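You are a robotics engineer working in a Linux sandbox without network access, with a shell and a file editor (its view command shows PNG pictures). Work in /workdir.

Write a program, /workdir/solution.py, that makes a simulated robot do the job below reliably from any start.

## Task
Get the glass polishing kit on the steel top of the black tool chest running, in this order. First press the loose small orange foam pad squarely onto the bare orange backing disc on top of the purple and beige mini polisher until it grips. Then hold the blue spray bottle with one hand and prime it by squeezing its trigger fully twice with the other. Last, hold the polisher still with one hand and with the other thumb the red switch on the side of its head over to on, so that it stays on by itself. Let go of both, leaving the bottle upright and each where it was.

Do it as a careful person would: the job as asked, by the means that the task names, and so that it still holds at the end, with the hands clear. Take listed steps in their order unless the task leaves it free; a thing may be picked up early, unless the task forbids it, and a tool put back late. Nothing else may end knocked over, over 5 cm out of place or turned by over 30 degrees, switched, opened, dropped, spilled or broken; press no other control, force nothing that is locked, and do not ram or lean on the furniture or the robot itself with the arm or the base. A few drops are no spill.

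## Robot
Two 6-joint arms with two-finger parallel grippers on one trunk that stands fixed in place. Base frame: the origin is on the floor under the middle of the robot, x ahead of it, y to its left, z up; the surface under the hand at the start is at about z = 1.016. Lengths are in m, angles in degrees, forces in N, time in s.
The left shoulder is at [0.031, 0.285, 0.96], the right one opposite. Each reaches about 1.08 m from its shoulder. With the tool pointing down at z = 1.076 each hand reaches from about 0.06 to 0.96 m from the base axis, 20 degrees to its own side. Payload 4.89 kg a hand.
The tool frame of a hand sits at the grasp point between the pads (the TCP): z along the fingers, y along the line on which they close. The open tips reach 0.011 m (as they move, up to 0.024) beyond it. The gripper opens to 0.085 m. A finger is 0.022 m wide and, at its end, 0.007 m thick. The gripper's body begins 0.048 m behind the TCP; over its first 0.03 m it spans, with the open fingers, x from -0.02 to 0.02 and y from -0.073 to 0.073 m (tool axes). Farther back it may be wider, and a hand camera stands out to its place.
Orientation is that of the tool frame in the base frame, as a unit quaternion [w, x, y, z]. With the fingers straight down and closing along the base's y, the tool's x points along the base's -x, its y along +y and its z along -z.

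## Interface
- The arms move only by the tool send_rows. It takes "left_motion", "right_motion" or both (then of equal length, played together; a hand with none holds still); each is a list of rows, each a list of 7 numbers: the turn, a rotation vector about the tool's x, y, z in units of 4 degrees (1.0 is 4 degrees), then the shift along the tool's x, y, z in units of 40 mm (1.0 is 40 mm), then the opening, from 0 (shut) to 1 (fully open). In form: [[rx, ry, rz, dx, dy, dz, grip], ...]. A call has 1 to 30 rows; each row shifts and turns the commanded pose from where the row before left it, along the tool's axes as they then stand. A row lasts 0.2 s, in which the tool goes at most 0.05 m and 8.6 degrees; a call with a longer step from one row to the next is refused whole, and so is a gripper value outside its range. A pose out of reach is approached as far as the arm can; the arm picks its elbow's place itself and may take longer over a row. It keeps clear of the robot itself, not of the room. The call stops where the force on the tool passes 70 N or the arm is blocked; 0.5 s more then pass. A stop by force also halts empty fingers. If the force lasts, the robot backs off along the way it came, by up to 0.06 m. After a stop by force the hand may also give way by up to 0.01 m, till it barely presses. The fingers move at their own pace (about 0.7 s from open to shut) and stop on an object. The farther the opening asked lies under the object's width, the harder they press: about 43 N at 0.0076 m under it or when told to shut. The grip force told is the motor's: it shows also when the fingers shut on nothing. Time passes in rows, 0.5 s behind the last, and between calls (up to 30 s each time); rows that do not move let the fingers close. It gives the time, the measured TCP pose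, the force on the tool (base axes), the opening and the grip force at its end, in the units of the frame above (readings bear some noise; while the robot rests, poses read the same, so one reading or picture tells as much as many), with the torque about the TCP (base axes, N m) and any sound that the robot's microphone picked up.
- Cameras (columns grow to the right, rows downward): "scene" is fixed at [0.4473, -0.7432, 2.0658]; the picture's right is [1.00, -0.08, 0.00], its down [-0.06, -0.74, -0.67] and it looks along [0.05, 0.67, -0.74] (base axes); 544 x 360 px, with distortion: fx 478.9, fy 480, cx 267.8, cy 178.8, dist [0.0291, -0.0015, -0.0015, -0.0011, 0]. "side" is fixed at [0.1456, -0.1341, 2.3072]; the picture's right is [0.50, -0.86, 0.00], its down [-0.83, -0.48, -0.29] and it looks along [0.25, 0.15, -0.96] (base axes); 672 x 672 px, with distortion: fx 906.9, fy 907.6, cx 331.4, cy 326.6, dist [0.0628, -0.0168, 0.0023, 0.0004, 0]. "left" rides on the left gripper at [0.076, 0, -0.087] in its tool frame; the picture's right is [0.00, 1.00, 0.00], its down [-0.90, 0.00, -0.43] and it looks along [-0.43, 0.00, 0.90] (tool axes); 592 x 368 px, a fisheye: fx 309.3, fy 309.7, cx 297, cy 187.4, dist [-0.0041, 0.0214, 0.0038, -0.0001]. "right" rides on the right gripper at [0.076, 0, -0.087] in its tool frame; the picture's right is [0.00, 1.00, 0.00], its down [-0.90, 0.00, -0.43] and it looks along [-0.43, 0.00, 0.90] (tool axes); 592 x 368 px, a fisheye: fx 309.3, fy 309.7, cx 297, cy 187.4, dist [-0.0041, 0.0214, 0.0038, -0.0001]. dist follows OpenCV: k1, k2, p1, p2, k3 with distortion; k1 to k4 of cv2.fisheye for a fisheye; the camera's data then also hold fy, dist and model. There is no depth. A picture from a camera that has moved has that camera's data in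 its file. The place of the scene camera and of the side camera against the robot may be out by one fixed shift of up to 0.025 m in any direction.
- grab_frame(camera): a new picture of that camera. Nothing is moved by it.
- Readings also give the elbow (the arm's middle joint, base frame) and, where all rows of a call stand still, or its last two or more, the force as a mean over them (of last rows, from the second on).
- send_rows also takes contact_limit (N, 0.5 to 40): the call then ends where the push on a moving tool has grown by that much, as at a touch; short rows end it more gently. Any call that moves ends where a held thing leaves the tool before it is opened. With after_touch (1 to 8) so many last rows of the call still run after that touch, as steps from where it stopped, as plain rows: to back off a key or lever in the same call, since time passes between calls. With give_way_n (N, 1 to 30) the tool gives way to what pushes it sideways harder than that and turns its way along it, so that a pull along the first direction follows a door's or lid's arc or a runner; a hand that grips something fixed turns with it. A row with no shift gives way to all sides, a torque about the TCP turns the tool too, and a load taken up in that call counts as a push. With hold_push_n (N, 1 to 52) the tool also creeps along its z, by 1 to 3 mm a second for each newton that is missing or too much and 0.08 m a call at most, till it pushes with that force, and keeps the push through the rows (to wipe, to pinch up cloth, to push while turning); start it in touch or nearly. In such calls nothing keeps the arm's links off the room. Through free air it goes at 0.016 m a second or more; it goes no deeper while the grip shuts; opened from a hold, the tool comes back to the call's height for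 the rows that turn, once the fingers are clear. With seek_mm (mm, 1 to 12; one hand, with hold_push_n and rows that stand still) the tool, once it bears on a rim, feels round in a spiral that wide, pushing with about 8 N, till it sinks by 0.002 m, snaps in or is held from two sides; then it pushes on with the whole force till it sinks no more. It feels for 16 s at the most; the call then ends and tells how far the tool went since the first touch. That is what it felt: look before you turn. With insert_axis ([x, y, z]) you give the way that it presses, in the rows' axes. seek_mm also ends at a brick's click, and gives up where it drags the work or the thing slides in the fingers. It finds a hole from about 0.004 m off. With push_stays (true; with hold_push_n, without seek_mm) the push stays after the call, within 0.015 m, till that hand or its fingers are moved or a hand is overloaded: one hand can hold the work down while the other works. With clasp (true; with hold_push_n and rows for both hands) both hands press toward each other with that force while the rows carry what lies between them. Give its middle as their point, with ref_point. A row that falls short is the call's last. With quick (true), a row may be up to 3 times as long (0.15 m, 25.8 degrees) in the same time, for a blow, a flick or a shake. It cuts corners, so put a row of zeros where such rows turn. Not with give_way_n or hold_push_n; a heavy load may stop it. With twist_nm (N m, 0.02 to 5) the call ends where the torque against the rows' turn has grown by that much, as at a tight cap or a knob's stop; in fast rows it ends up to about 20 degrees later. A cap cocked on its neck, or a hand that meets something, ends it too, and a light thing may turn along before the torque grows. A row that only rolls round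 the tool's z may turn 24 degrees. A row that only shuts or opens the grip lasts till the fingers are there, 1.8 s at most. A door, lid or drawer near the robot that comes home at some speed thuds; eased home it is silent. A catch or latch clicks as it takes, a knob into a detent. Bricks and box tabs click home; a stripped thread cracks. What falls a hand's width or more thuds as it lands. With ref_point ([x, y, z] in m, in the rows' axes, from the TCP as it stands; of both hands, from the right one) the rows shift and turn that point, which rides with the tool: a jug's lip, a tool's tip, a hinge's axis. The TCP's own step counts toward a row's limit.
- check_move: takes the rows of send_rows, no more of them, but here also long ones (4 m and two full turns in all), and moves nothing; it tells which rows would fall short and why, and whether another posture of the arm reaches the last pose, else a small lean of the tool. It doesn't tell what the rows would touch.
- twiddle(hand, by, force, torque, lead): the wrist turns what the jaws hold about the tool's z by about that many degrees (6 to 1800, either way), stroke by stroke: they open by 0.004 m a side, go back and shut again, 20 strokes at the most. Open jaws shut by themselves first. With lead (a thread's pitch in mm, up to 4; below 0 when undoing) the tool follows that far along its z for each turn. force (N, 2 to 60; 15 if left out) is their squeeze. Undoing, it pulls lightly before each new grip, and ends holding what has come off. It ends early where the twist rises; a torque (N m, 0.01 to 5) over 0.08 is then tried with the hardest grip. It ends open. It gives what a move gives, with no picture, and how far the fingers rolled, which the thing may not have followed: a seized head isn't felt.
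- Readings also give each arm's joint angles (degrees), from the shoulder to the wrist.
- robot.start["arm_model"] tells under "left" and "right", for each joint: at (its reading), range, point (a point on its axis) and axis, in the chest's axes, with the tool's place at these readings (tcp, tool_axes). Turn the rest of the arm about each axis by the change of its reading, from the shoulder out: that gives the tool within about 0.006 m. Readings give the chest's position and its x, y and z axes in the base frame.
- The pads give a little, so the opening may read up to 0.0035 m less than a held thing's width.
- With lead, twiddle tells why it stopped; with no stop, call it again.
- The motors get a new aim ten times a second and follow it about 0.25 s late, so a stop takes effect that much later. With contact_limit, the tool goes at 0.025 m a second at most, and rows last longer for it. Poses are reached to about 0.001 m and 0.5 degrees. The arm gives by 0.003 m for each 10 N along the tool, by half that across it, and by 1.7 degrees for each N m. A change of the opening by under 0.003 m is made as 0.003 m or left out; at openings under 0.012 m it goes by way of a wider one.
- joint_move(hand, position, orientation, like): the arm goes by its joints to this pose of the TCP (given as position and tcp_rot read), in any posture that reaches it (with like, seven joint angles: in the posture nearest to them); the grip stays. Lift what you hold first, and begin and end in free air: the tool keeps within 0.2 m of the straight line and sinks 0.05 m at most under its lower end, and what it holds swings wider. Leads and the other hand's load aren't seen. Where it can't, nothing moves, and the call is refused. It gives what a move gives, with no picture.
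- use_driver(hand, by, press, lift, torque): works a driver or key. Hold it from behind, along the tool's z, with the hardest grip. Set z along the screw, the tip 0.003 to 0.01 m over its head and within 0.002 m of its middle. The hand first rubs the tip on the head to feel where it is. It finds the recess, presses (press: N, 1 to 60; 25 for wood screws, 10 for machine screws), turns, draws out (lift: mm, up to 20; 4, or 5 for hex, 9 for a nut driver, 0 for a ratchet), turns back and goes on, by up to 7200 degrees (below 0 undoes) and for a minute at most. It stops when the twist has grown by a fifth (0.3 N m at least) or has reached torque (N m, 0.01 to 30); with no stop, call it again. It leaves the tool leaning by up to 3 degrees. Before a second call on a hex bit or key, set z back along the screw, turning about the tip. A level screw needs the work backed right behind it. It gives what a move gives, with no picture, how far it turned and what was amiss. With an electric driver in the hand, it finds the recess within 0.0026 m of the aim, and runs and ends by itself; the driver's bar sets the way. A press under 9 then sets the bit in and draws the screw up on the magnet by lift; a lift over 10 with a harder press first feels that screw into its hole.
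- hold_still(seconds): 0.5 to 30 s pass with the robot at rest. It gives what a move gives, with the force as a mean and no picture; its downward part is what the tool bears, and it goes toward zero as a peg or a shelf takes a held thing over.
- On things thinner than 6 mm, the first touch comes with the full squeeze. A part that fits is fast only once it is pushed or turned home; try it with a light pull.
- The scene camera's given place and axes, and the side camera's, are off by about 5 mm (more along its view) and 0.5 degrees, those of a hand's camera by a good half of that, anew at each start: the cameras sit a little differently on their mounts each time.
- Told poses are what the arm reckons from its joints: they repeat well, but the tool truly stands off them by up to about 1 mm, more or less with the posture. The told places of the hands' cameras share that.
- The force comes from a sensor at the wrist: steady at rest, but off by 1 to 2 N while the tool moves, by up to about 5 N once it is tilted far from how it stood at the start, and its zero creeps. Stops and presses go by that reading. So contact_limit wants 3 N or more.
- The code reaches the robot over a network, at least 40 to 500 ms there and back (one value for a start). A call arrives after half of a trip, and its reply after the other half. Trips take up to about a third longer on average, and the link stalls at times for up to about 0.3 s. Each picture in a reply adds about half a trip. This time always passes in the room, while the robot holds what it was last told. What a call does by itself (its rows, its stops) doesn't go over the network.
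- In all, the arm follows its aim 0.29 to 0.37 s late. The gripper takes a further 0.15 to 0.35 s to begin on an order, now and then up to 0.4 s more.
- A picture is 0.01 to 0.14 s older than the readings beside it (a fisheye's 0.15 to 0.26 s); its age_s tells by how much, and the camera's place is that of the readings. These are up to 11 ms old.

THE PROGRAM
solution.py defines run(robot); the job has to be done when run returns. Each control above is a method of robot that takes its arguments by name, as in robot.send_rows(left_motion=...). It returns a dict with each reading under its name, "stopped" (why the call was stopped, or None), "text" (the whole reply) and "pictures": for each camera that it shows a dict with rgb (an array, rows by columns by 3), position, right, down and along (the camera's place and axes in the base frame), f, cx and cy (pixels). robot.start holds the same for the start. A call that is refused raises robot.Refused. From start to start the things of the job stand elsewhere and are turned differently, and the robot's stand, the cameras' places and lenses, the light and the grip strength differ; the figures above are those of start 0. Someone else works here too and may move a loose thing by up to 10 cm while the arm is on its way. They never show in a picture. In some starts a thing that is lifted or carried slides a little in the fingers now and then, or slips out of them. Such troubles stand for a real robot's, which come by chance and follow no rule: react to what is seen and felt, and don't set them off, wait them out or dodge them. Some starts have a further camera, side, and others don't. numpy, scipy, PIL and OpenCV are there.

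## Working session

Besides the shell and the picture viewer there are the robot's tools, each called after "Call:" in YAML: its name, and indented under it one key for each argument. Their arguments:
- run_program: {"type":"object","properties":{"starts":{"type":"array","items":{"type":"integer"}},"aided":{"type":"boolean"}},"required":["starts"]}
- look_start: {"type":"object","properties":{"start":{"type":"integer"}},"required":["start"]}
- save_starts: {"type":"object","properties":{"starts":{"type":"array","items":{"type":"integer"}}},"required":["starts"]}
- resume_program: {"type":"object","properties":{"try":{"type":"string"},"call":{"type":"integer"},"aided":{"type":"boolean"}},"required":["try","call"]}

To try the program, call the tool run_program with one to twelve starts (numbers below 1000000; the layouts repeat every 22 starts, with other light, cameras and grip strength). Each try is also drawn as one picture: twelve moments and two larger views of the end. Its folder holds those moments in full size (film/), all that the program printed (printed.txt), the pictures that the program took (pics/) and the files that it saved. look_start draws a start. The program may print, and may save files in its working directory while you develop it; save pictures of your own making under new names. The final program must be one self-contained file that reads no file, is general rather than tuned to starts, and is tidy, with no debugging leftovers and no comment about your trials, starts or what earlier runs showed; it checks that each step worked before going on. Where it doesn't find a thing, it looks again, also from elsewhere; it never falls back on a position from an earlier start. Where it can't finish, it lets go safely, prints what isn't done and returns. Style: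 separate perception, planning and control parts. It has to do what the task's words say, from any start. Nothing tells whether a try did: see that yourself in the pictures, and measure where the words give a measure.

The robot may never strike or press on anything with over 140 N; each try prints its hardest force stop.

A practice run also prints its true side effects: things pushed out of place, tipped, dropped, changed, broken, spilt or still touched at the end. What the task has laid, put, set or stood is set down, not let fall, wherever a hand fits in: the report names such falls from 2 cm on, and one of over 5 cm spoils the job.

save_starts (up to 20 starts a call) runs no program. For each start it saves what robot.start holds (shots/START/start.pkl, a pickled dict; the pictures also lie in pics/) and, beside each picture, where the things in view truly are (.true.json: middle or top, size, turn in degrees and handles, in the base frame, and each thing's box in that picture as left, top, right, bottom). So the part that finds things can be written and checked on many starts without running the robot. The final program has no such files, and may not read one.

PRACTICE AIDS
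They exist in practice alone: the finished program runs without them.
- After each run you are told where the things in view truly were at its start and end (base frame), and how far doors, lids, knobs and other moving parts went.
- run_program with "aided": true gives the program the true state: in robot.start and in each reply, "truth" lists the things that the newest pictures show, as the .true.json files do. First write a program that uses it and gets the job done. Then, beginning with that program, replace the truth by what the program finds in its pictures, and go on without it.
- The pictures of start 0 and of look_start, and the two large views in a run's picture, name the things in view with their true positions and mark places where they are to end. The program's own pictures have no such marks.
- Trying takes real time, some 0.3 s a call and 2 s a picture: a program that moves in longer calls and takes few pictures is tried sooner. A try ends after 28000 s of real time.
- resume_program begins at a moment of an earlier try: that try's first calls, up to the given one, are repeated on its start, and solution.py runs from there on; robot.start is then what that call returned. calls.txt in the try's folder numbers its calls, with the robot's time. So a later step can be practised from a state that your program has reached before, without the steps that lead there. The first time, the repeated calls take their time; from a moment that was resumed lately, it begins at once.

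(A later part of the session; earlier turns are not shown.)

View /workdir/v/slips.png

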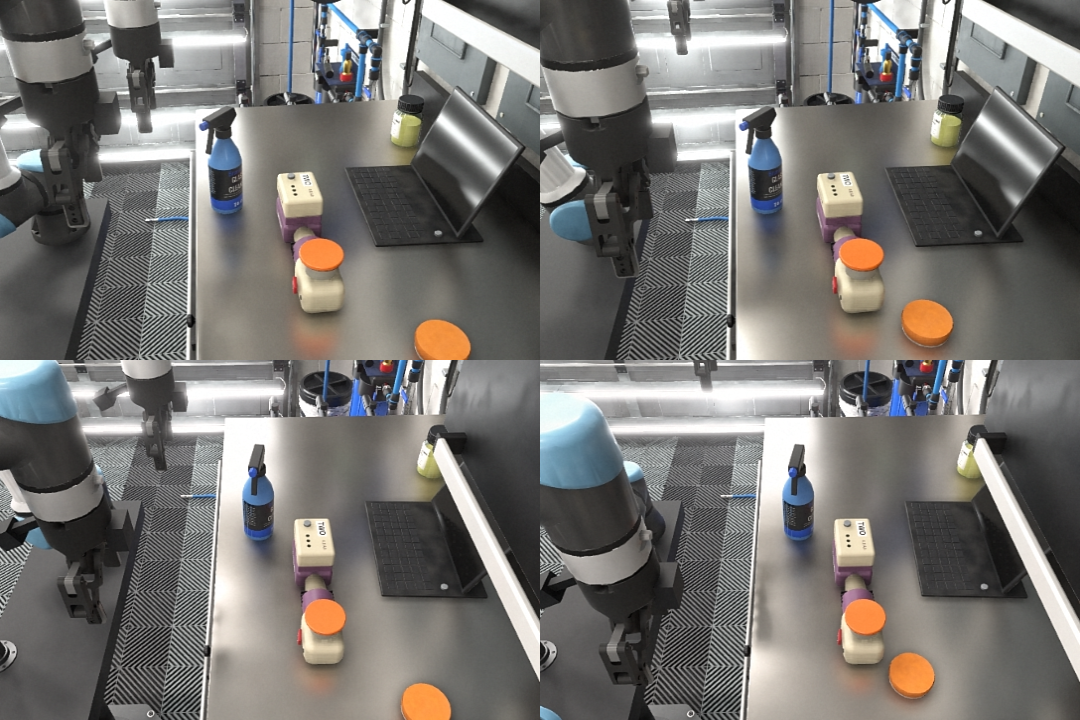

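Call:
run_program:
  starts: [44003,44008,44014,44013]
  aided: true

```text
start 44003: the program ran to its end; ended at 50 s after 30 calls; force stops 0; side effects: none; picture: runs/028_start44003/film.png
truly, at the start (base frame, m): mini polisher backing plate middle [0.65, -0.12, 1.108], turned to 0.0 degrees (shut 0.0, open 360.0); glass cleaner spray bottle middle [0.505, 0.156, 1.128], turned 50.0 degrees; spray trigger middle [0.483, 0.13, 1.192], turned to -0.0 degrees (shut 0.0, open 18.0); mini polisher middle [0.65, -0.019, 1.058], turned -90.0 degrees; mini polisher switch middle [0.609, -0.12, 1.046], turned to -7.0 degrees (shut -7.0, open 7.0); pack charge button middle [0.638, 0.101, 1.12], slid to -0.0 (shut 0.0, open 0.003); battery pack two middle [0.65, 0.071, 1.088], turned -90.0 degrees; chest key middle [0.52, -0.308, 1.02], turned -90.0 degrees; mini polisher speed dial middle [0.65, 0.141, 1.038], turned to 0.0 degrees (shut 0.0, open 135.0); chest lock knob middle [0.429, -0.085, 0.947], turned to 0.0 degrees (shut 0.0, open 90.0)
truly, at the end (base frame, m): mini polisher backing plate middle [0.65, -0.12, 1.108], turned to 0.0 degrees (shut 0.0, open 360.0); glass cleaner spray bottle middle [0.505, 0.156, 1.128], turned 50.0 degrees; spray trigger middle [0.483, 0.13, 1.192], turned to -0.0 degrees (shut 0.0, open 18.0); mini polisher middle [0.65, -0.02, 1.058], turned -90.0 degrees; mini polisher switch middle [0.609, -0.12, 1.046], turned to -7.0 degrees (shut -7.0, open 7.0); small cutting pad middle [0.65, -0.12, 1.125], turned -90.0 degrees; battery pack two middle [0.65, 0.071, 1.088], turned -90.0 degrees; pack charge button middle [0.638, 0.101, 1.12], slid to -0.0 (shut 0.0, open 0.003); chest key middle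 [0.52, -0.308, 1.02], turned -90.0 degrees; mini polisher speed dial middle [0.65, 0.141, 1.038], turned to 0.0 degrees (shut 0.0, open 135.0); chest lock knob middle [0.429, -0.085, 0.947], turned to 0.0 degrees (shut 0.0, open 90.0); tablet power key middle [0.918, 0.001, 1.028], slid to -0.0 (shut 0.0, open 0.003); wide top chest drawer middle [0.652, -0.087, 0.816], slid to 0.0 (shut 0.0, open 0.464); tablet with keyboard middle [0.902, 0.127, 1.02], turned -93.0 degrees; tablet screen middle [0.995, 0.122, 1.126], turned to 110.0 degrees (shut 0.0, open 115.0)
truly, parts that move: mini polisher backing plate turns from 0 (shut) to 360 (open) degrees: 0 at the start, 0 to 0 on the way, 0 at the end; spray trigger turns from 0 (shut) to 18 (open) degrees: -0 at the start, -0 to -0 on the way, -0 at the end; mini polisher switch turns from -7 (shut) to 7 (open) degrees: -7 at the start, -7 to -7 on the way, -7 at the end; pack charge button slides from 0 (shut) to 3 (open) mm: -0 at the start, -0 to -0 on the way, -0 at the end; mini polisher speed dial turns from 0 (shut) to 135 (open) degrees: 0 at the start, 0 to 0 on the way, 0 at the end; chest lock knob turns from 0 (shut) to 90 (open) degrees: 0 at the start, 0 to 0 on the way, 0 at the end; tablet power key slides from 0 (shut) to 3 (open) mm: -0 at the start, -0 to -0 on the way, -0 at the end; wide top chest drawer slides from 0 (shut) to 464 (open) mm: 0 at the start, 0 to 0 on the way, 0 at the end
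fitted

start 44008: the program ran to its end; ended at 47 s after 30 calls; force stops 0; side effects: none; picture: runs/028_start44008/film.png
truly, at the start (base frame, m): mini polisher backing plate middle [0.65, -0.12, 1.108], turned to 0.0 degrees (shut 0.0, open 360.0); glass cleaner spray bottle middle [0.537, 0.179, 1.128], turned 80.0 degrees; spray trigger middle [0.531, 0.145, 1.192], turned to -0.0 degrees (shut 0.0, open 18.0); mini polisher middle [0.65, -0.019, 1.058], turned -90.0 degrees; mini polisher switch middle [0.609, -0.12, 1.046], turned to -7.0 degrees (shut -7.0, open 7.0); pack charge button middle [0.638, 0.101, 1.12], slid to -0.0 (shut 0.0, open 0.003); battery pack two middle [0.65, 0.071, 1.088], turned -90.0 degrees; chest key middle [0.52, -0.308, 1.02], turned -90.0 degrees; mini polisher speed dial middle [0.65, 0.141, 1.038], turned to 0.0 degrees (shut 0.0, open 135.0); chest lock knob middle [0.429, -0.085, 0.947], turned to 0.0 degrees (shut 0.0, open 90.0)
truly, at the end (base frame, m): mini polisher backing plate middle [0.65, -0.12, 1.108], turned to -0.0 degrees (shut 0.0, open 360.0); glass cleaner spray bottle middle [0.537, 0.179, 1.128], turned 80.0 degrees; spray trigger middle [0.531, 0.145, 1.192], turned to -0.0 degrees (shut 0.0, open 18.0); mini polisher middle [0.65, -0.019, 1.058], turned -90.0 degrees; mini polisher switch middle [0.609, -0.12, 1.046], turned to -7.0 degrees (shut -7.0, open 7.0); small cutting pad middle [0.65, -0.12, 1.125], turned -94.0 degrees; battery pack two middle [0.65, 0.071, 1.088], turned -90.0 degrees; pack charge button middle [0.638, 0.101, 1.12], slid to -0.0 (shut 0.0, open 0.003); chest key middle [0.52, -0.308, 1.02], turned -90.0 degrees; mini polisher speed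 dial middle [0.65, 0.141, 1.038], turned to 0.0 degrees (shut 0.0, open 135.0); chest lock knob middle [0.429, -0.085, 0.947], turned to 0.0 degrees (shut 0.0, open 90.0); tablet power key middle [0.918, 0.001, 1.028], slid to -0.0 (shut 0.0, open 0.003); wide top chest drawer middle [0.652, -0.087, 0.816], slid to 0.0 (shut 0.0, open 0.464); tablet with keyboard middle [0.902, 0.127, 1.02], turned -93.0 degrees; tablet screen middle [0.995, 0.122, 1.126], turned to 110.0 degrees (shut 0.0, open 115.0)
truly, parts that move: mini polisher backing plate turns from 0 (shut) to 360 (open) degrees: 0 at the start, 0 to 0 on the way, -0 at the end; spray trigger turns from 0 (shut) to 18 (open) degrees: -0 at the start, -0 to -0 on the way, -0 at the end; mini polisher switch turns from -7 (shut) to 7 (open) degrees: -7 at the start, -7 to -7 on the way, -7 at the end; pack charge button slides from 0 (shut) to 3 (open) mm: -0 at the start, -0 to -0 on the way, -0 at the end; mini polisher speed dial turns from 0 (shut) to 135 (open) degrees: 0 at the start, 0 to 0 on the way, 0 at the end; chest lock knob turns from 0 (shut) to 90 (open) degrees: 0 at the start, 0 to 0 on the way, 0 at the end; tablet power key slides from 0 (shut) to 3 (open) mm: -0 at the start, -0 to -0 on the way, -0 at the end; wide top chest drawer slides from 0 (shut) to 464 (open) mm: 0 at the start, 0 to 0 on the way, 0 at the end
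fitted

start 44014: the program ran to its end; ended at 53 s after 31 calls; force stops 0; side effects: none; picture: runs/028_start44014/film.png
truly, at the start (base frame, m): mini polisher backing plate middle [0.7, -0.07, 1.108], turned to 0.0 degrees (shut 0.0, open 360.0); glass cleaner spray bottle middle [0.608, 0.129, 1.128], turned 100.0 degrees; spray trigger middle [0.614, 0.095, 1.192], turned to -0.0 degrees (shut 0.0, open 18.0); mini polisher middle [0.7, 0.03, 1.058], turned -90.0 degrees; mini polisher switch middle [0.659, -0.07, 1.046], turned to -7.0 degrees (shut -7.0, open 7.0); chest key middle [0.57, -0.259, 1.02], turned -90.0 degrees; chest lock knob middle [0.479, -0.035, 0.947], turned to 0.0 degrees (shut 0.0, open 90.0); pack charge button middle [0.688, 0.151, 1.12], slid to -0.0 (shut 0.0, open 0.003); battery pack two middle [0.7, 0.121, 1.088], turned -90.0 degrees; mini polisher speed dial middle [0.7, 0.191, 1.038], turned to 0.0 degrees (shut 0.0, open 135.0)
truly, at the end (base frame, m): mini polisher backing plate middle [0.7, -0.07, 1.108], turned to -0.0 degrees (shut 0.0, open 360.0); glass cleaner spray bottle middle [0.608, 0.129, 1.128], turned 100.0 degrees; spray trigger middle [0.614, 0.095, 1.192], turned to -0.0 degrees (shut 0.0, open 18.0); mini polisher middle [0.7, 0.03, 1.058], turned -90.0 degrees; mini polisher switch middle [0.659, -0.07, 1.046], turned to -7.0 degrees (shut -7.0, open 7.0); small cutting pad middle [0.7, -0.07, 1.125], turned -90.0 degrees; battery pack two middle [0.7, 0.121, 1.088], turned -90.0 degrees; pack charge button middle [0.688, 0.151, 1.12], slid to -0.0 (shut 0.0, open 0.003); chest key middle [0.57, -0.259, 1.02], turned -90.0 degrees; mini polisher speed dial middle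 [0.7, 0.191, 1.038], turned to 0.0 degrees (shut 0.0, open 135.0); chest lock knob middle [0.479, -0.035, 0.947], turned to 0.0 degrees (shut 0.0, open 90.0); tablet power key middle [0.968, 0.051, 1.028], slid to -0.0 (shut 0.0, open 0.003); wide top chest drawer middle [0.702, -0.038, 0.816], slid to 0.0 (shut 0.0, open 0.464); tablet with keyboard middle [0.953, 0.177, 1.02], turned -93.0 degrees; tablet screen middle [1.045, 0.172, 1.126], turned to 110.0 degrees (shut 0.0, open 115.0)
truly, parts that move: mini polisher backing plate turns from 0 (shut) to 360 (open) degrees: 0 at the start, 0 to 0 on the way, -0 at the end; spray trigger turns from 0 (shut) to 18 (open) degrees: -0 at the start, -0 to -0 on the way, -0 at the end; mini polisher switch turns from -7 (shut) to 7 (open) degrees: -7 at the start, -7 to -7 on the way, -7 at the end; chest lock knob turns from 0 (shut) to 90 (open) degrees: 0 at the start, 0 to 0 on the way, 0 at the end; pack charge button slides from 0 (shut) to 3 (open) mm: -0 at the start, -0 to -0 on the way, -0 at the end; mini polisher speed dial turns from 0 (shut) to 135 (open) degrees: 0 at the start, 0 to 0 on the way, 0 at the end; tablet power key slides from 0 (shut) to 3 (open) mm: -0 at the start, -0 to -0 on the way, -0 at the end; wide top chest drawer slides from 0 (shut) to 464 (open) mm: 0 at the start, 0 to 0 on the way, 0 at the end
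fitted

start 44013: the program ran to its end; ended at 60 s after 35 calls; force stops 0; side effects: none; picture: runs/028_start44013/film.png
truly, at the start (base frame, m): mini polisher backing plate middle [0.7, -0.07, 1.108], turned to 0.0 degrees (shut 0.0, open 360.0); glass cleaner spray bottle middle [0.601, 0.128, 1.128], turned 102.0 degrees; spray trigger middle [0.608, 0.094, 1.192], turned to -0.0 degrees (shut 0.0, open 18.0); mini polisher middle [0.7, 0.03, 1.058], turned -90.0 degrees; mini polisher switch middle [0.659, -0.07, 1.046], turned to -7.0 degrees (shut -7.0, open 7.0); chest key middle [0.57, -0.259, 1.02], turned -90.0 degrees; pack charge button middle [0.688, 0.151, 1.12], slid to -0.0 (shut 0.0, open 0.003); chest lock knob middle [0.479, -0.035, 0.947], turned to 0.0 degrees (shut 0.0, open 90.0); battery pack two middle [0.7, 0.121, 1.088], turned -90.0 degrees; mini polisher speed dial middle [0.7, 0.191, 1.038], turned to 0.0 degrees (shut 0.0, open 135.0)
truly, at the end (base frame, m): mini polisher backing plate middle [0.7, -0.07, 1.108], turned to 0.0 degrees (shut 0.0, open 360.0); glass cleaner spray bottle middle [0.601, 0.128, 1.128], turned 102.0 degrees; spray trigger middle [0.608, 0.094, 1.192], turned to -0.0 degrees (shut 0.0, open 18.0); mini polisher middle [0.7, 0.03, 1.058], turned -90.0 degrees; mini polisher switch middle [0.659, -0.07, 1.046], turned to -7.0 degrees (shut -7.0, open 7.0); small cutting pad middle [0.7, -0.07, 1.125], turned -90.0 degrees; battery pack two middle [0.7, 0.121, 1.088], turned -90.0 degrees; pack charge button middle [0.688, 0.151, 1.12], slid to -0.0 (shut 0.0, open 0.003); chest key middle [0.57, -0.259, 1.02], turned -90.0 degrees; mini polisher speed dial middle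 [0.7, 0.191, 1.038], turned to 0.0 degrees (shut 0.0, open 135.0); chest lock knob middle [0.479, -0.035, 0.947], turned to 0.0 degrees (shut 0.0, open 90.0); tablet power key middle [0.968, 0.051, 1.028], slid to -0.0 (shut 0.0, open 0.003); wide top chest drawer middle [0.702, -0.038, 0.816], slid to 0.0 (shut 0.0, open 0.464); tablet with keyboard middle [0.953, 0.177, 1.02], turned -93.0 degrees; tablet screen middle [1.045, 0.172, 1.126], turned to 110.0 degrees (shut 0.0, open 115.0)
truly, parts that move: mini polisher backing plate turns from 0 (shut) to 360 (open) degrees: 0 at the start, 0 to 0 on the way, 0 at the end; spray trigger turns from 0 (shut) to 18 (open) degrees: -0 at the start, -0 to -0 on the way, -0 at the end; mini polisher switch turns from -7 (shut) to 7 (open) degrees: -7 at the start, -7 to -7 on the way, -7 at the end; pack charge button slides from 0 (shut) to 3 (open) mm: -0 at the start, -0 to -0 on the way, -0 at the end; chest lock knob turns from 0 (shut) to 90 (open) degrees: 0 at the start, 0 to 0 on the way, 0 at the end; mini polisher speed dial turns from 0 (shut) to 135 (open) degrees: 0 at the start, 0 to 0 on the way, 0 at the end; tablet power key slides from 0 (shut) to 3 (open) mm: -0 at the start, -0 to -0 on the way, -0 at the end; wide top chest drawer slides from 0 (shut) to 464 (open) mm: 0 at the start, 0 to 0 on the way, 0 at the end
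fitted
```

```bash
cd /workdir && for s in 44003 44008 44014 44013; do echo == $s; grep -E "pinch_pad|lay_pad" runs/028_start$s/log.txt | sed -E 's/fit_pad>//; s/\{[^}]*\}//' | cut -c1-160; done; cp main.py solution.py; cmp solution.py runs/027_start44021/solution.py && echo "solution.py = the version of runs 026/027"
```

```text
== 44003
#13 t19.9 take_pad>pinch_pad>reach>attain>go right n3  p[ 0.8093 -0.2517  1.0638] f[ 0.4 -0.1  0.1] w0.0853 g0.1  
#14 t22.1 take_pad>pinch_pad right n7  p[ 0.8087 -0.2517  1.0385] f[-0.4  0.1  0.5] w0.0853 g0.1  
#15 t24.4 take_pad>pinch_pad right n1  p[ 0.8084 -0.2515  1.0412] f[-0.3 -0.2  5.7] w0.0537 g10.1  
#16 t26.6 set_pad>lay_pad>carry>go right n7  p[ 0.8087 -0.2514  1.1536] f[ 0.3  0.  -0.3] w0.0530 g12.1  
#17 t28.6 set_pad>lay_pad>sight_disc>carry>go right n6  p[ 0.7331 -0.1925  1.1536] f[ 0.  -0.2 -0.1] w0.0530 g12.3  
#19 t31.1 set_pad>lay_pad>carry>go right n7  p[ 0.6488 -0.1202  1.1532] f[ 0.5 -0.4  0. ] w0.0530 g12.3  
#20 t34.0 set_pad>lay_pad right n17  p[ 0.6488 -0.1198  1.1398] f[0.  0.3 0.9] w0.0530 g12.5 stopped in row 12 (right hand): TOUCH 
== 44008
#13 t18.9 take_pad>pinch_pad>reach>attain>go right n3  p[ 0.8092 -0.2496  1.0631] f[-0.1 -0.3  0.4] w0.0853 g0.0  
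#14 t21.0 take_pad>pinch_pad right n7  p[ 0.8093 -0.2497  1.0383] f[ 0.4 -0.3  0.3] w0.0853 g0.1  
#15 t22.9 take_pad>pinch_pad right n1  p[ 0.8094 -0.2498  1.0425] f[-0.6 -0.2  7.6] w0.0536 g11.4  
#16 t25.0 set_pad>lay_pad>carry>go right n7  p[ 0.8094 -0.2497  1.1529] f[ 0.4 -0.2 -0.4] w0.0533 g12.5  
#17 t26.9 set_pad>lay_pad>sight_disc>carry>go right n6  p[ 0.7339 -0.1899  1.1531] f[ 0.1 -0.3 -0.4] w0.0533 g12.3  
#19 t29.2 set_pad>lay_pad>carry>go right n7  p[ 0.65   -0.1192  1.1539] f[ 0.5 -0.5  0.5] w0.0533 g12.7  
#20 t31.9 set_pad>lay_pad right n17  p[ 0.6502 -0.1193  1.1414] f[ 0.1 -0.3  1.3] w0.0533 g12.3 stopped in row 10 (right hand): TOUCH 
== 44014
#14 t22.6 take_pad>pinch_pad>reach>attain>go right n3  p[ 0.8557 -0.2004  1.0637] f[-0.1  0.5  0. ] w0.0852 g0.0  
#15 t24.9 take_pad>pinch_pad right n8  p[ 0.861  -0.2     1.0392] f[-0.5  0.4  0.1] w0.0852 g0.1  
#16 t27.1 take_pad>pinch_pad right n1  p[ 0.8603 -0.2     1.0429] f[-1.5 -1.1  6.3] w0.0536 g11.5  
#17 t29.3 set_pad>lay_pad>carry>go right n7  p[ 0.8604 -0.1999  1.1544] f[-0.3  0.2 -1.1] w0.0528 g13.1  
#18 t31.3 set_pad>lay_pad>sight_disc>carry>go right n6  p[ 0.7847 -0.1402  1.1545] f[-0.6  0.6 -0.4] w0.0528 g12.5  
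#20 t34.3 set_pad>lay_pad>carry>go right n9  p[ 0.7008 -0.0698  1.1556] f[-0.3  0.5 -1.6] w0.0528 g12.7  
#21 t37.3 set_pad>lay_pad right n17  p[ 0.6998 -0.07    1.1415] f[-0.2  0.3  0.6] w0.0528 g12.8 stopped in row 12 (right hand): TOUCH 
== 44013
#18 t27.4 take_pad>pinch_pad>reach>attain>go right n3  p[ 0.8511 -0.1987  1.0649] f[-0.1 -0.8  0.3] w0.0853 g0.0  
#19 t29.9 take_pad>pinch_pad right n8  p[ 0.8561 -0.1984  1.0401] f[-0.5 -0.9  0.2] w0.0853 g0.0  
#20 t32.3 take_pad>pinch_pad right n1  p[ 0.8557 -0.1983  1.0446] f[-2.2 -0.5  7.5] w0.0537 g13.8  
#21 t34.6 set_pad>lay_pad>carry>go right n7  p[ 0.8562 -0.1985  1.1558] f[-0.5 -0.5 -0.3] w0.0540 g11.3  
#22 t36.7 set_pad>lay_pad>sight_disc>carry>go right n6  p[ 0.781  -0.14    1.1556] f[ 0.3 -1.1  0.1] w0.0540 g10.9  
#24 t39.9 set_pad>lay_pad>carry>go right n9  p[ 0.697  -0.0691  1.1555] f[ 0.1 -0.7 -0.3] w0.0540 g11.6  
#25 t42.8 set_pad>lay_pad right n17  p[ 0.6959 -0.0686  1.1431] f[-0.8 -1.   0.5] w0.0540 g11.8 stopped in row 11 (right hand): TOUCH 
solution.py = the version of runs 026/027
```

Call:
run_program:
  starts: [66003,66006,66008,66014]
  aided: false

```text
start 66003: the program ran to its end; ended at 140 s after 82 calls; force stops 0; side effects: none; picture: runs/029_start66003/film.png
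truly, at the start (base frame, m): mini polisher backing plate middle [0.65, -0.12, 1.108], turned to 0.0 degrees (shut 0.0, open 360.0); glass cleaner spray bottle middle [0.505, 0.156, 1.128], turned 49.0 degrees; spray trigger middle [0.483, 0.13, 1.192], turned to -0.0 degrees (shut 0.0, open 18.0); mini polisher middle [0.65, -0.02, 1.058], turned -90.0 degrees; mini polisher switch middle [0.609, -0.12, 1.046], turned to -7.0 degrees (shut -7.0, open 7.0); pack charge button middle [0.638, 0.101, 1.12], slid to -0.0 (shut 0.0, open 0.003); battery pack two middle [0.65, 0.071, 1.088], turned -90.0 degrees; mini polisher speed dial middle [0.65, 0.141, 1.038], turned to 0.0 degrees (shut 0.0, open 135.0); chest lock knob middle [0.429, -0.085, 0.947], turned to 0.0 degrees (shut 0.0, open 90.0); chest key middle [0.52, -0.309, 1.02], turned -90.0 degrees
truly, at the end (base frame, m): mini polisher backing plate middle [0.648, -0.12, 1.108], turned to 9062.7 degrees (shut 0.0, open 360.0); glass cleaner spray bottle middle [0.504, 0.155, 1.128], turned 49.0 degrees; spray trigger middle [0.481, 0.129, 1.192], turned to -0.0 degrees (shut 0.0, open 18.0); mini polisher middle [0.648, -0.02, 1.058], turned -90.0 degrees; mini polisher switch middle [0.607, -0.12, 1.046], turned to 7.0 degrees (shut -7.0, open 7.0); chest key middle [0.52, -0.309, 1.02], turned -90.0 degrees; small cutting pad middle [0.648, -0.12, 1.125], turned -28.0 degrees; pack charge button middle [0.637, 0.101, 1.12], slid to -0.0 (shut 0.0, open 0.003); chest lock knob middle [0.429, -0.085, 0.947], turned to 0.0 degrees (shut 0.0, open 90.0); mini polisher speed dial middle [0.649, 0.141, 1.038], turned to 0.0 degrees (shut 0.0, open 135.0)
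truly, parts that move: mini polisher backing plate turns from 0 (shut) to 360 (open) degrees: 0 at the start, 0 to 9062.7 on the way, 9062.7 at the end; spray trigger turns from 0 (shut) to 18 (open) degrees: -0 at the start, -0 to 18 on the way, -0 at the end; mini polisher switch turns from -7 (shut) to 7 (open) degrees: -7 at the start, -7 to 7 on the way, 7 at the end; pack charge button slides from 0 (shut) to 3 (open) mm: -0 at the start, -0 to -0 on the way, -0 at the end; mini polisher speed dial turns from 0 (shut) to 135 (open) degrees: 0 at the start, 0 to 0 on the way, 0 at the end; chest lock knob turns from 0 (shut) to 90 (open) degrees: 0 at the start, 0 to 0 on the way, 0 at the end; tablet power key slides from 0 (shut) to 3 (open) mm: -0 at the start, -0 to -0 on the way, -0 at the end; wide top chest drawer slides from 0 (shut) to 464 (open) mm: 0 at the start, 0 to 0 on the way, 0 at the end
Done: finding the kit
Done: fitting the pad
Done: priming the bottle
Done: switching the polisher on

start 66006: the program ran to its end; ended at 165 s after 85 calls; force stops 0; side effects: none; picture: runs/029_start66006/film.png
truly, at the start (base frame, m): mini polisher backing plate middle [0.7, -0.02, 1.108], turned to 0.0 degrees (shut 0.0, open 360.0); glass cleaner spray bottle middle [0.593, 0.212, 1.128], turned 65.0 degrees; spray trigger middle [0.578, 0.181, 1.192], turned to -0.0 degrees (shut 0.0, open 18.0); mini polisher middle [0.7, 0.081, 1.058], turned -90.0 degrees; mini polisher switch middle [0.659, -0.02, 1.046], turned to -7.0 degrees (shut -7.0, open 7.0); chest lock knob middle [0.479, 0.015, 0.947], turned to 0.0 degrees (shut 0.0, open 90.0); pack charge button middle [0.688, 0.201, 1.12], slid to -0.0 (shut 0.0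, open 0.003); battery pack two middle [0.7, 0.171, 1.088], turned -90.0 degrees; chest key middle [0.57, -0.208, 1.02], turned -90.0 degrees; mini polisher speed dial middle [0.7, 0.241, 1.038], turned to 0.0 degrees (shut 0.0, open 135.0)
truly, at the end (base frame, m): mini polisher backing plate middle [0.701, -0.019, 1.108], turned to 10362.2 degrees (shut 0.0, open 360.0); glass cleaner spray bottle middle [0.593, 0.213, 1.128], turned 66.0 degrees; spray trigger middle [0.579, 0.182, 1.192], turned to -0.0 degrees (shut 0.0, open 18.0); mini polisher middle [0.7, 0.081, 1.058], turned -89.0 degrees; mini polisher switch middle [0.66, -0.02, 1.046], turned to 7.0 degrees (shut -7.0, open 7.0); chest key middle [0.57, -0.208, 1.02], turned -90.0 degrees; pack charge button middle [0.686, 0.201, 1.12], slid to -0.0 (shut 0.0, open 0.003); battery pack two middle [0.699, 0.172, 1.088], turned -89.0 degrees
truly, parts that move: mini polisher backing plate turns from 0 (shut) to 360 (open) degrees: 0 at the start, 0 to 10362.2 on the way, 10362.2 at the end; spray trigger turns from 0 (shut) to 18 (open) degrees: -0 at the start, -0 to 18 on the way, -0 at the end; mini polisher switch turns from -7 (shut) to 7 (open) degrees: -7 at the start, -7 to 7 on the way, 7 at the end; chest lock knob turns from 0 (shut) to 90 (open) degrees: 0 at the start, 0 to 0 on the way, 0 at the end; pack charge button slides from 0 (shut) to 3 (open) mm: -0 at the start, -0 to -0 on the way, -0 at the end; mini polisher speed dial turns from 0 (shut) to 135 (open) degrees: 0 at the start, 0 to 0 on the way, 0 at the end; tablet power key slides from 0 (shut) to 3 (open) mm: -0 at the start, -0 to -0 on the way, -0 at the end; wide top chest drawer slides from 0 (shut) to 464 (open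) mm: 0 at the start, 0 to 0 on the way, 0 at the end
Done: finding the kit
Done: fitting the pad
Done: priming the bottle
Done: switching the polisher on

start 66008: the program ran to its end; ended at 149 s after 88 calls; force stops 0; side effects: none; picture: runs/029_start66008/film.png
truly, at the start (base frame, m): mini polisher backing plate middle [0.65, -0.12, 1.108], turned to 0.0 degrees (shut 0.0, open 360.0); glass cleaner spray bottle middle [0.537, 0.179, 1.128], turned 80.0 degrees; spray trigger middle [0.531, 0.145, 1.192], turned to -0.0 degrees (shut 0.0, open 18.0); mini polisher middle [0.65, -0.019, 1.058], turned -90.0 degrees; mini polisher switch middle [0.609, -0.12, 1.046], turned to -7.0 degrees (shut -7.0, open 7.0); pack charge button middle [0.638, 0.101, 1.12], slid to -0.0 (shut 0.0, open 0.003); chest key middle [0.52, -0.308, 1.02], turned -90.0 degrees; battery pack two middle [0.65, 0.071, 1.088], turned -90.0 degrees; mini polisher speed dial middle [0.65, 0.141, 1.038], turned to 0.0 degrees (shut 0.0, open 135.0); chest lock knob middle [0.429, -0.085, 0.947], turned to 0.0 degrees (shut 0.0, open 90.0)
truly, at the end (base frame, m): mini polisher backing plate middle [0.65, -0.12, 1.108], turned to 9400.7 degrees (shut 0.0, open 360.0); glass cleaner spray bottle middle [0.537, 0.178, 1.128], turned 79.0 degrees; spray trigger middle [0.53, 0.144, 1.192], turned to -0.0 degrees (shut 0.0, open 18.0); mini polisher middle [0.65, -0.02, 1.058], turned -90.0 degrees; mini polisher switch middle [0.609, -0.12, 1.046], turned to 7.0 degrees (shut -7.0, open 7.0); chest key middle [0.52, -0.308, 1.02], turned -90.0 degrees; small cutting pad middle [0.65, -0.12, 1.125], turned -49.0 degrees; chest lock knob middle [0.429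, -0.085, 0.947], turned to 0.0 degrees (shut 0.0, open 90.0); pack charge button middle [0.637, 0.101, 1.12], slid to -0.0 (shut 0.0, open 0.003)
truly, parts that move: mini polisher backing plate turns from 0 (shut) to 360 (open) degrees: 0 at the start, 0 to 9400.7 on the way, 9400.7 at the end; spray trigger turns from 0 (shut) to 18 (open) degrees: -0 at the start, -0 to 18 on the way, -0 at the end; mini polisher switch turns from -7 (shut) to 7 (open) degrees: -7 at the start, -7 to 7 on the way, 7 at the end; pack charge button slides from 0 (shut) to 3 (open) mm: -0 at the start, -0 to -0 on the way, -0 at the end; mini polisher speed dial turns from 0 (shut) to 135 (open) degrees: 0 at the start, 0 to 0 on the way, 0 at the end; chest lock knob turns from 0 (shut) to 90 (open) degrees: 0 at the start, 0 to 0 on the way, 0 at the end; tablet power key slides from 0 (shut) to 3 (open) mm: -0 at the start, -0 to -0 on the way, -0 at the end; wide top chest drawer slides from 0 (shut) to 464 (open) mm: 0 at the start, 0 to 0 on the way, 0 at the end
Done: finding the kit
Done: fitting the pad
Done: priming the bottle
Done: switching the polisher on

start 66014: the program ran to its end; ended at 158 s after 84 calls; force stops 0; side effects: none; picture: runs/029_start66014/film.png
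truly, at the start (base frame, m): mini polisher backing plate middle [0.7, -0.07, 1.108], turned to 0.0 degrees (shut 0.0, open 360.0); glass cleaner spray bottle middle [0.608, 0.13, 1.128], turned 100.0 degrees; spray trigger middle [0.614, 0.096, 1.192], turned to -0.0 degrees (shut 0.0, open 18.0); mini polisher middle [0.7, 0.031, 1.058], turned -90.0 degrees; mini polisher switch middle [0.659, -0.07, 1.046], turned to -7.0 degrees (shut -7.0, open 7.0); pack charge button middle [0.688, 0.151, 1.12], slid to -0.0 (shut 0.0, open 0.003); battery pack two middle [0.7, 0.121, 1.088], turned -90.0 degrees; mini polisher speed dial middle [0.7, 0.191, 1.038], turned to 0.0 degrees (shut 0.0, open 135.0); chest key middle [0.57, -0.258, 1.02], turned -90.0 degrees; chest lock knob middle [0.479, -0.035, 0.947], turned to 0.0 degrees (shut 0.0, open 90.0)
truly, at the end (base frame, m): mini polisher backing plate middle [0.701, -0.07, 1.108], turned to 9575.1 degrees (shut 0.0, open 360.0); glass cleaner spray bottle middle [0.609, 0.129, 1.128], turned 99.0 degrees; spray trigger middle [0.614, 0.095, 1.192], turned to -0.0 degrees (shut 0.0, open 18.0); mini polisher middle [0.701, 0.031, 1.058], turned -90.0 degrees; mini polisher switch middle [0.66, -0.07, 1.046], turned to 7.0 degrees (shut -7.0, open 7.0); chest key middle [0.57, -0.258, 1.02], turned -90.0 degrees; pack charge button middle [0.689, 0.151, 1.12], slid to -0.0 (shut 0.0, open 0.003); small cutting pad middle [0.701, -0.07, 1.125], turned 125.0 degrees; chest lock knob middle [0.479, -0.035, 0.947], turned to 0.0 degrees (shut 0.0, open 90.0)
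truly, parts that move: mini polisher backing plate turns from 0 (shut) to 360 (open) degrees: 0 at the start, 0 to 9575.1 on the way, 9575.1 at the end; spray trigger turns from 0 (shut) to 18 (open) degrees: -0 at the start, -0 to 18 on the way, -0 at the end; mini polisher switch turns from -7 (shut) to 7 (open) degrees: -7 at the start, -7 to 7 on the way, 7 at the end; pack charge button slides from 0 (shut) to 3 (open) mm: -0 at the start, -0 to -0 on the way, -0 at the end; mini polisher speed dial turns from 0 (shut) to 135 (open) degrees: 0 at the start, 0 to 0 on the way, 0 at the end; chest lock knob turns from 0 (shut) to 90 (open) degrees: 0 at the start, 0 to 0 on the way, 0 at the end; tablet power key slides from 0 (shut) to 3 (open) mm: -0 at the start, -0 to -0 on the way, -0 at the end; wide top chest drawer slides from 0 (shut) to 464 (open) mm: 0 at the start, 0 to 0 on the way, 0 at the end
Done: finding the kit
Done: fitting the pad
Done: priming the bottle
Done: switching the polisher on
```

```bash
cd /workdir && cmp solution.py main.py && cmp solution.py runs/029_start66014/solution.py && echo final-in-place && python3 - <<'EOF'
import glob, re
for d in sorted(glob.glob('runs/029_start*')):
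    pat = ''.join('g' if l.split()[-1]=='grab_frame' else 's' for l in open(d+'/calls.txt'))
    print(d[-5:], len(pat), 'recoveries', len(re.findall('ggg+', pat)))
EOF
```

```text
final-in-place
66003 82 recoveries 0
66006 85 recoveries 0
66008 88 recoveries 0
66014 84 recoveries 0
```

View /workdir/runs/029_start66006/film.png

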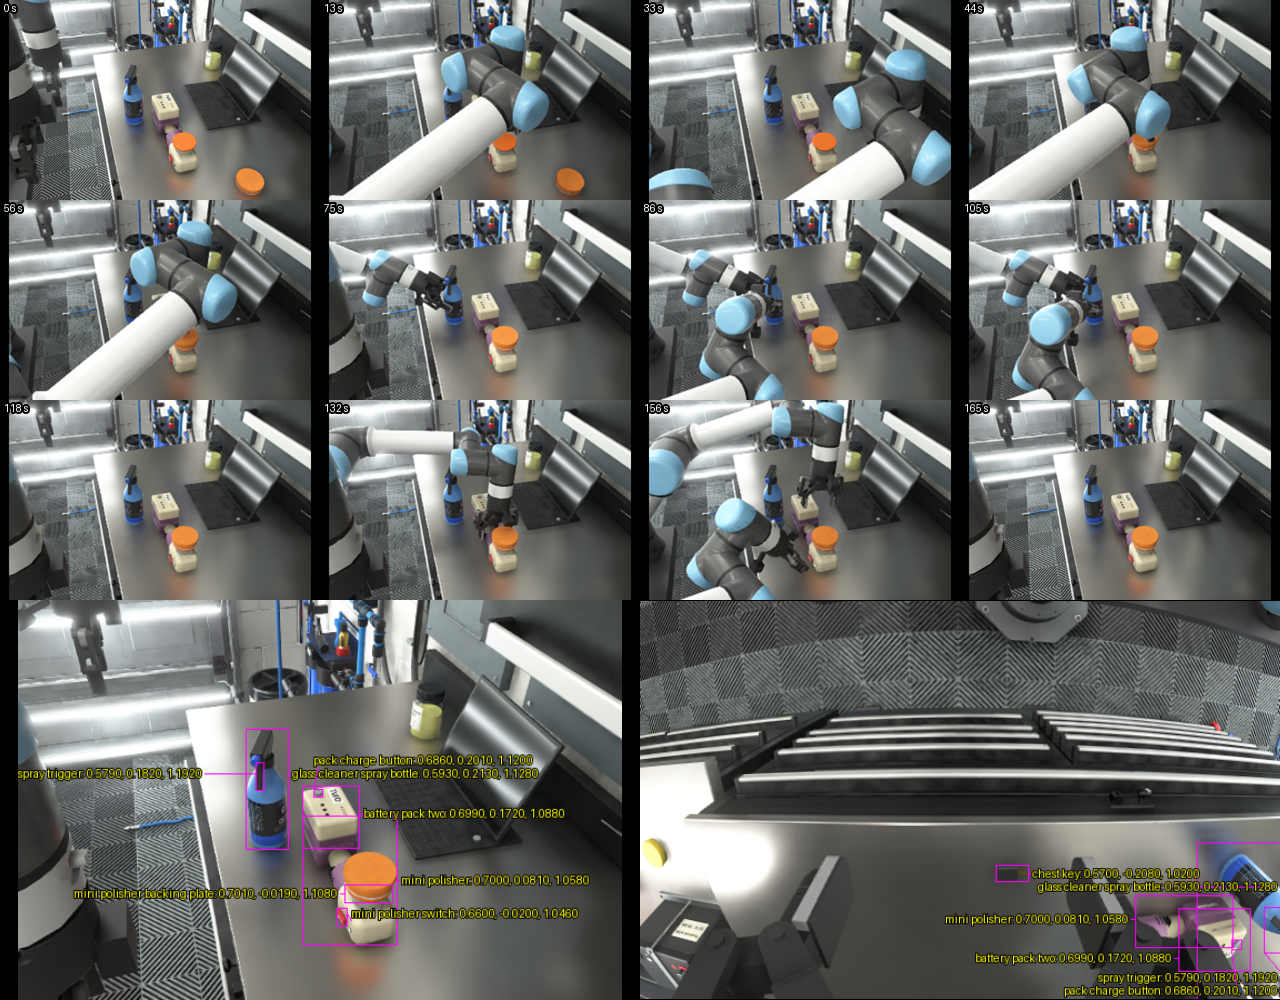

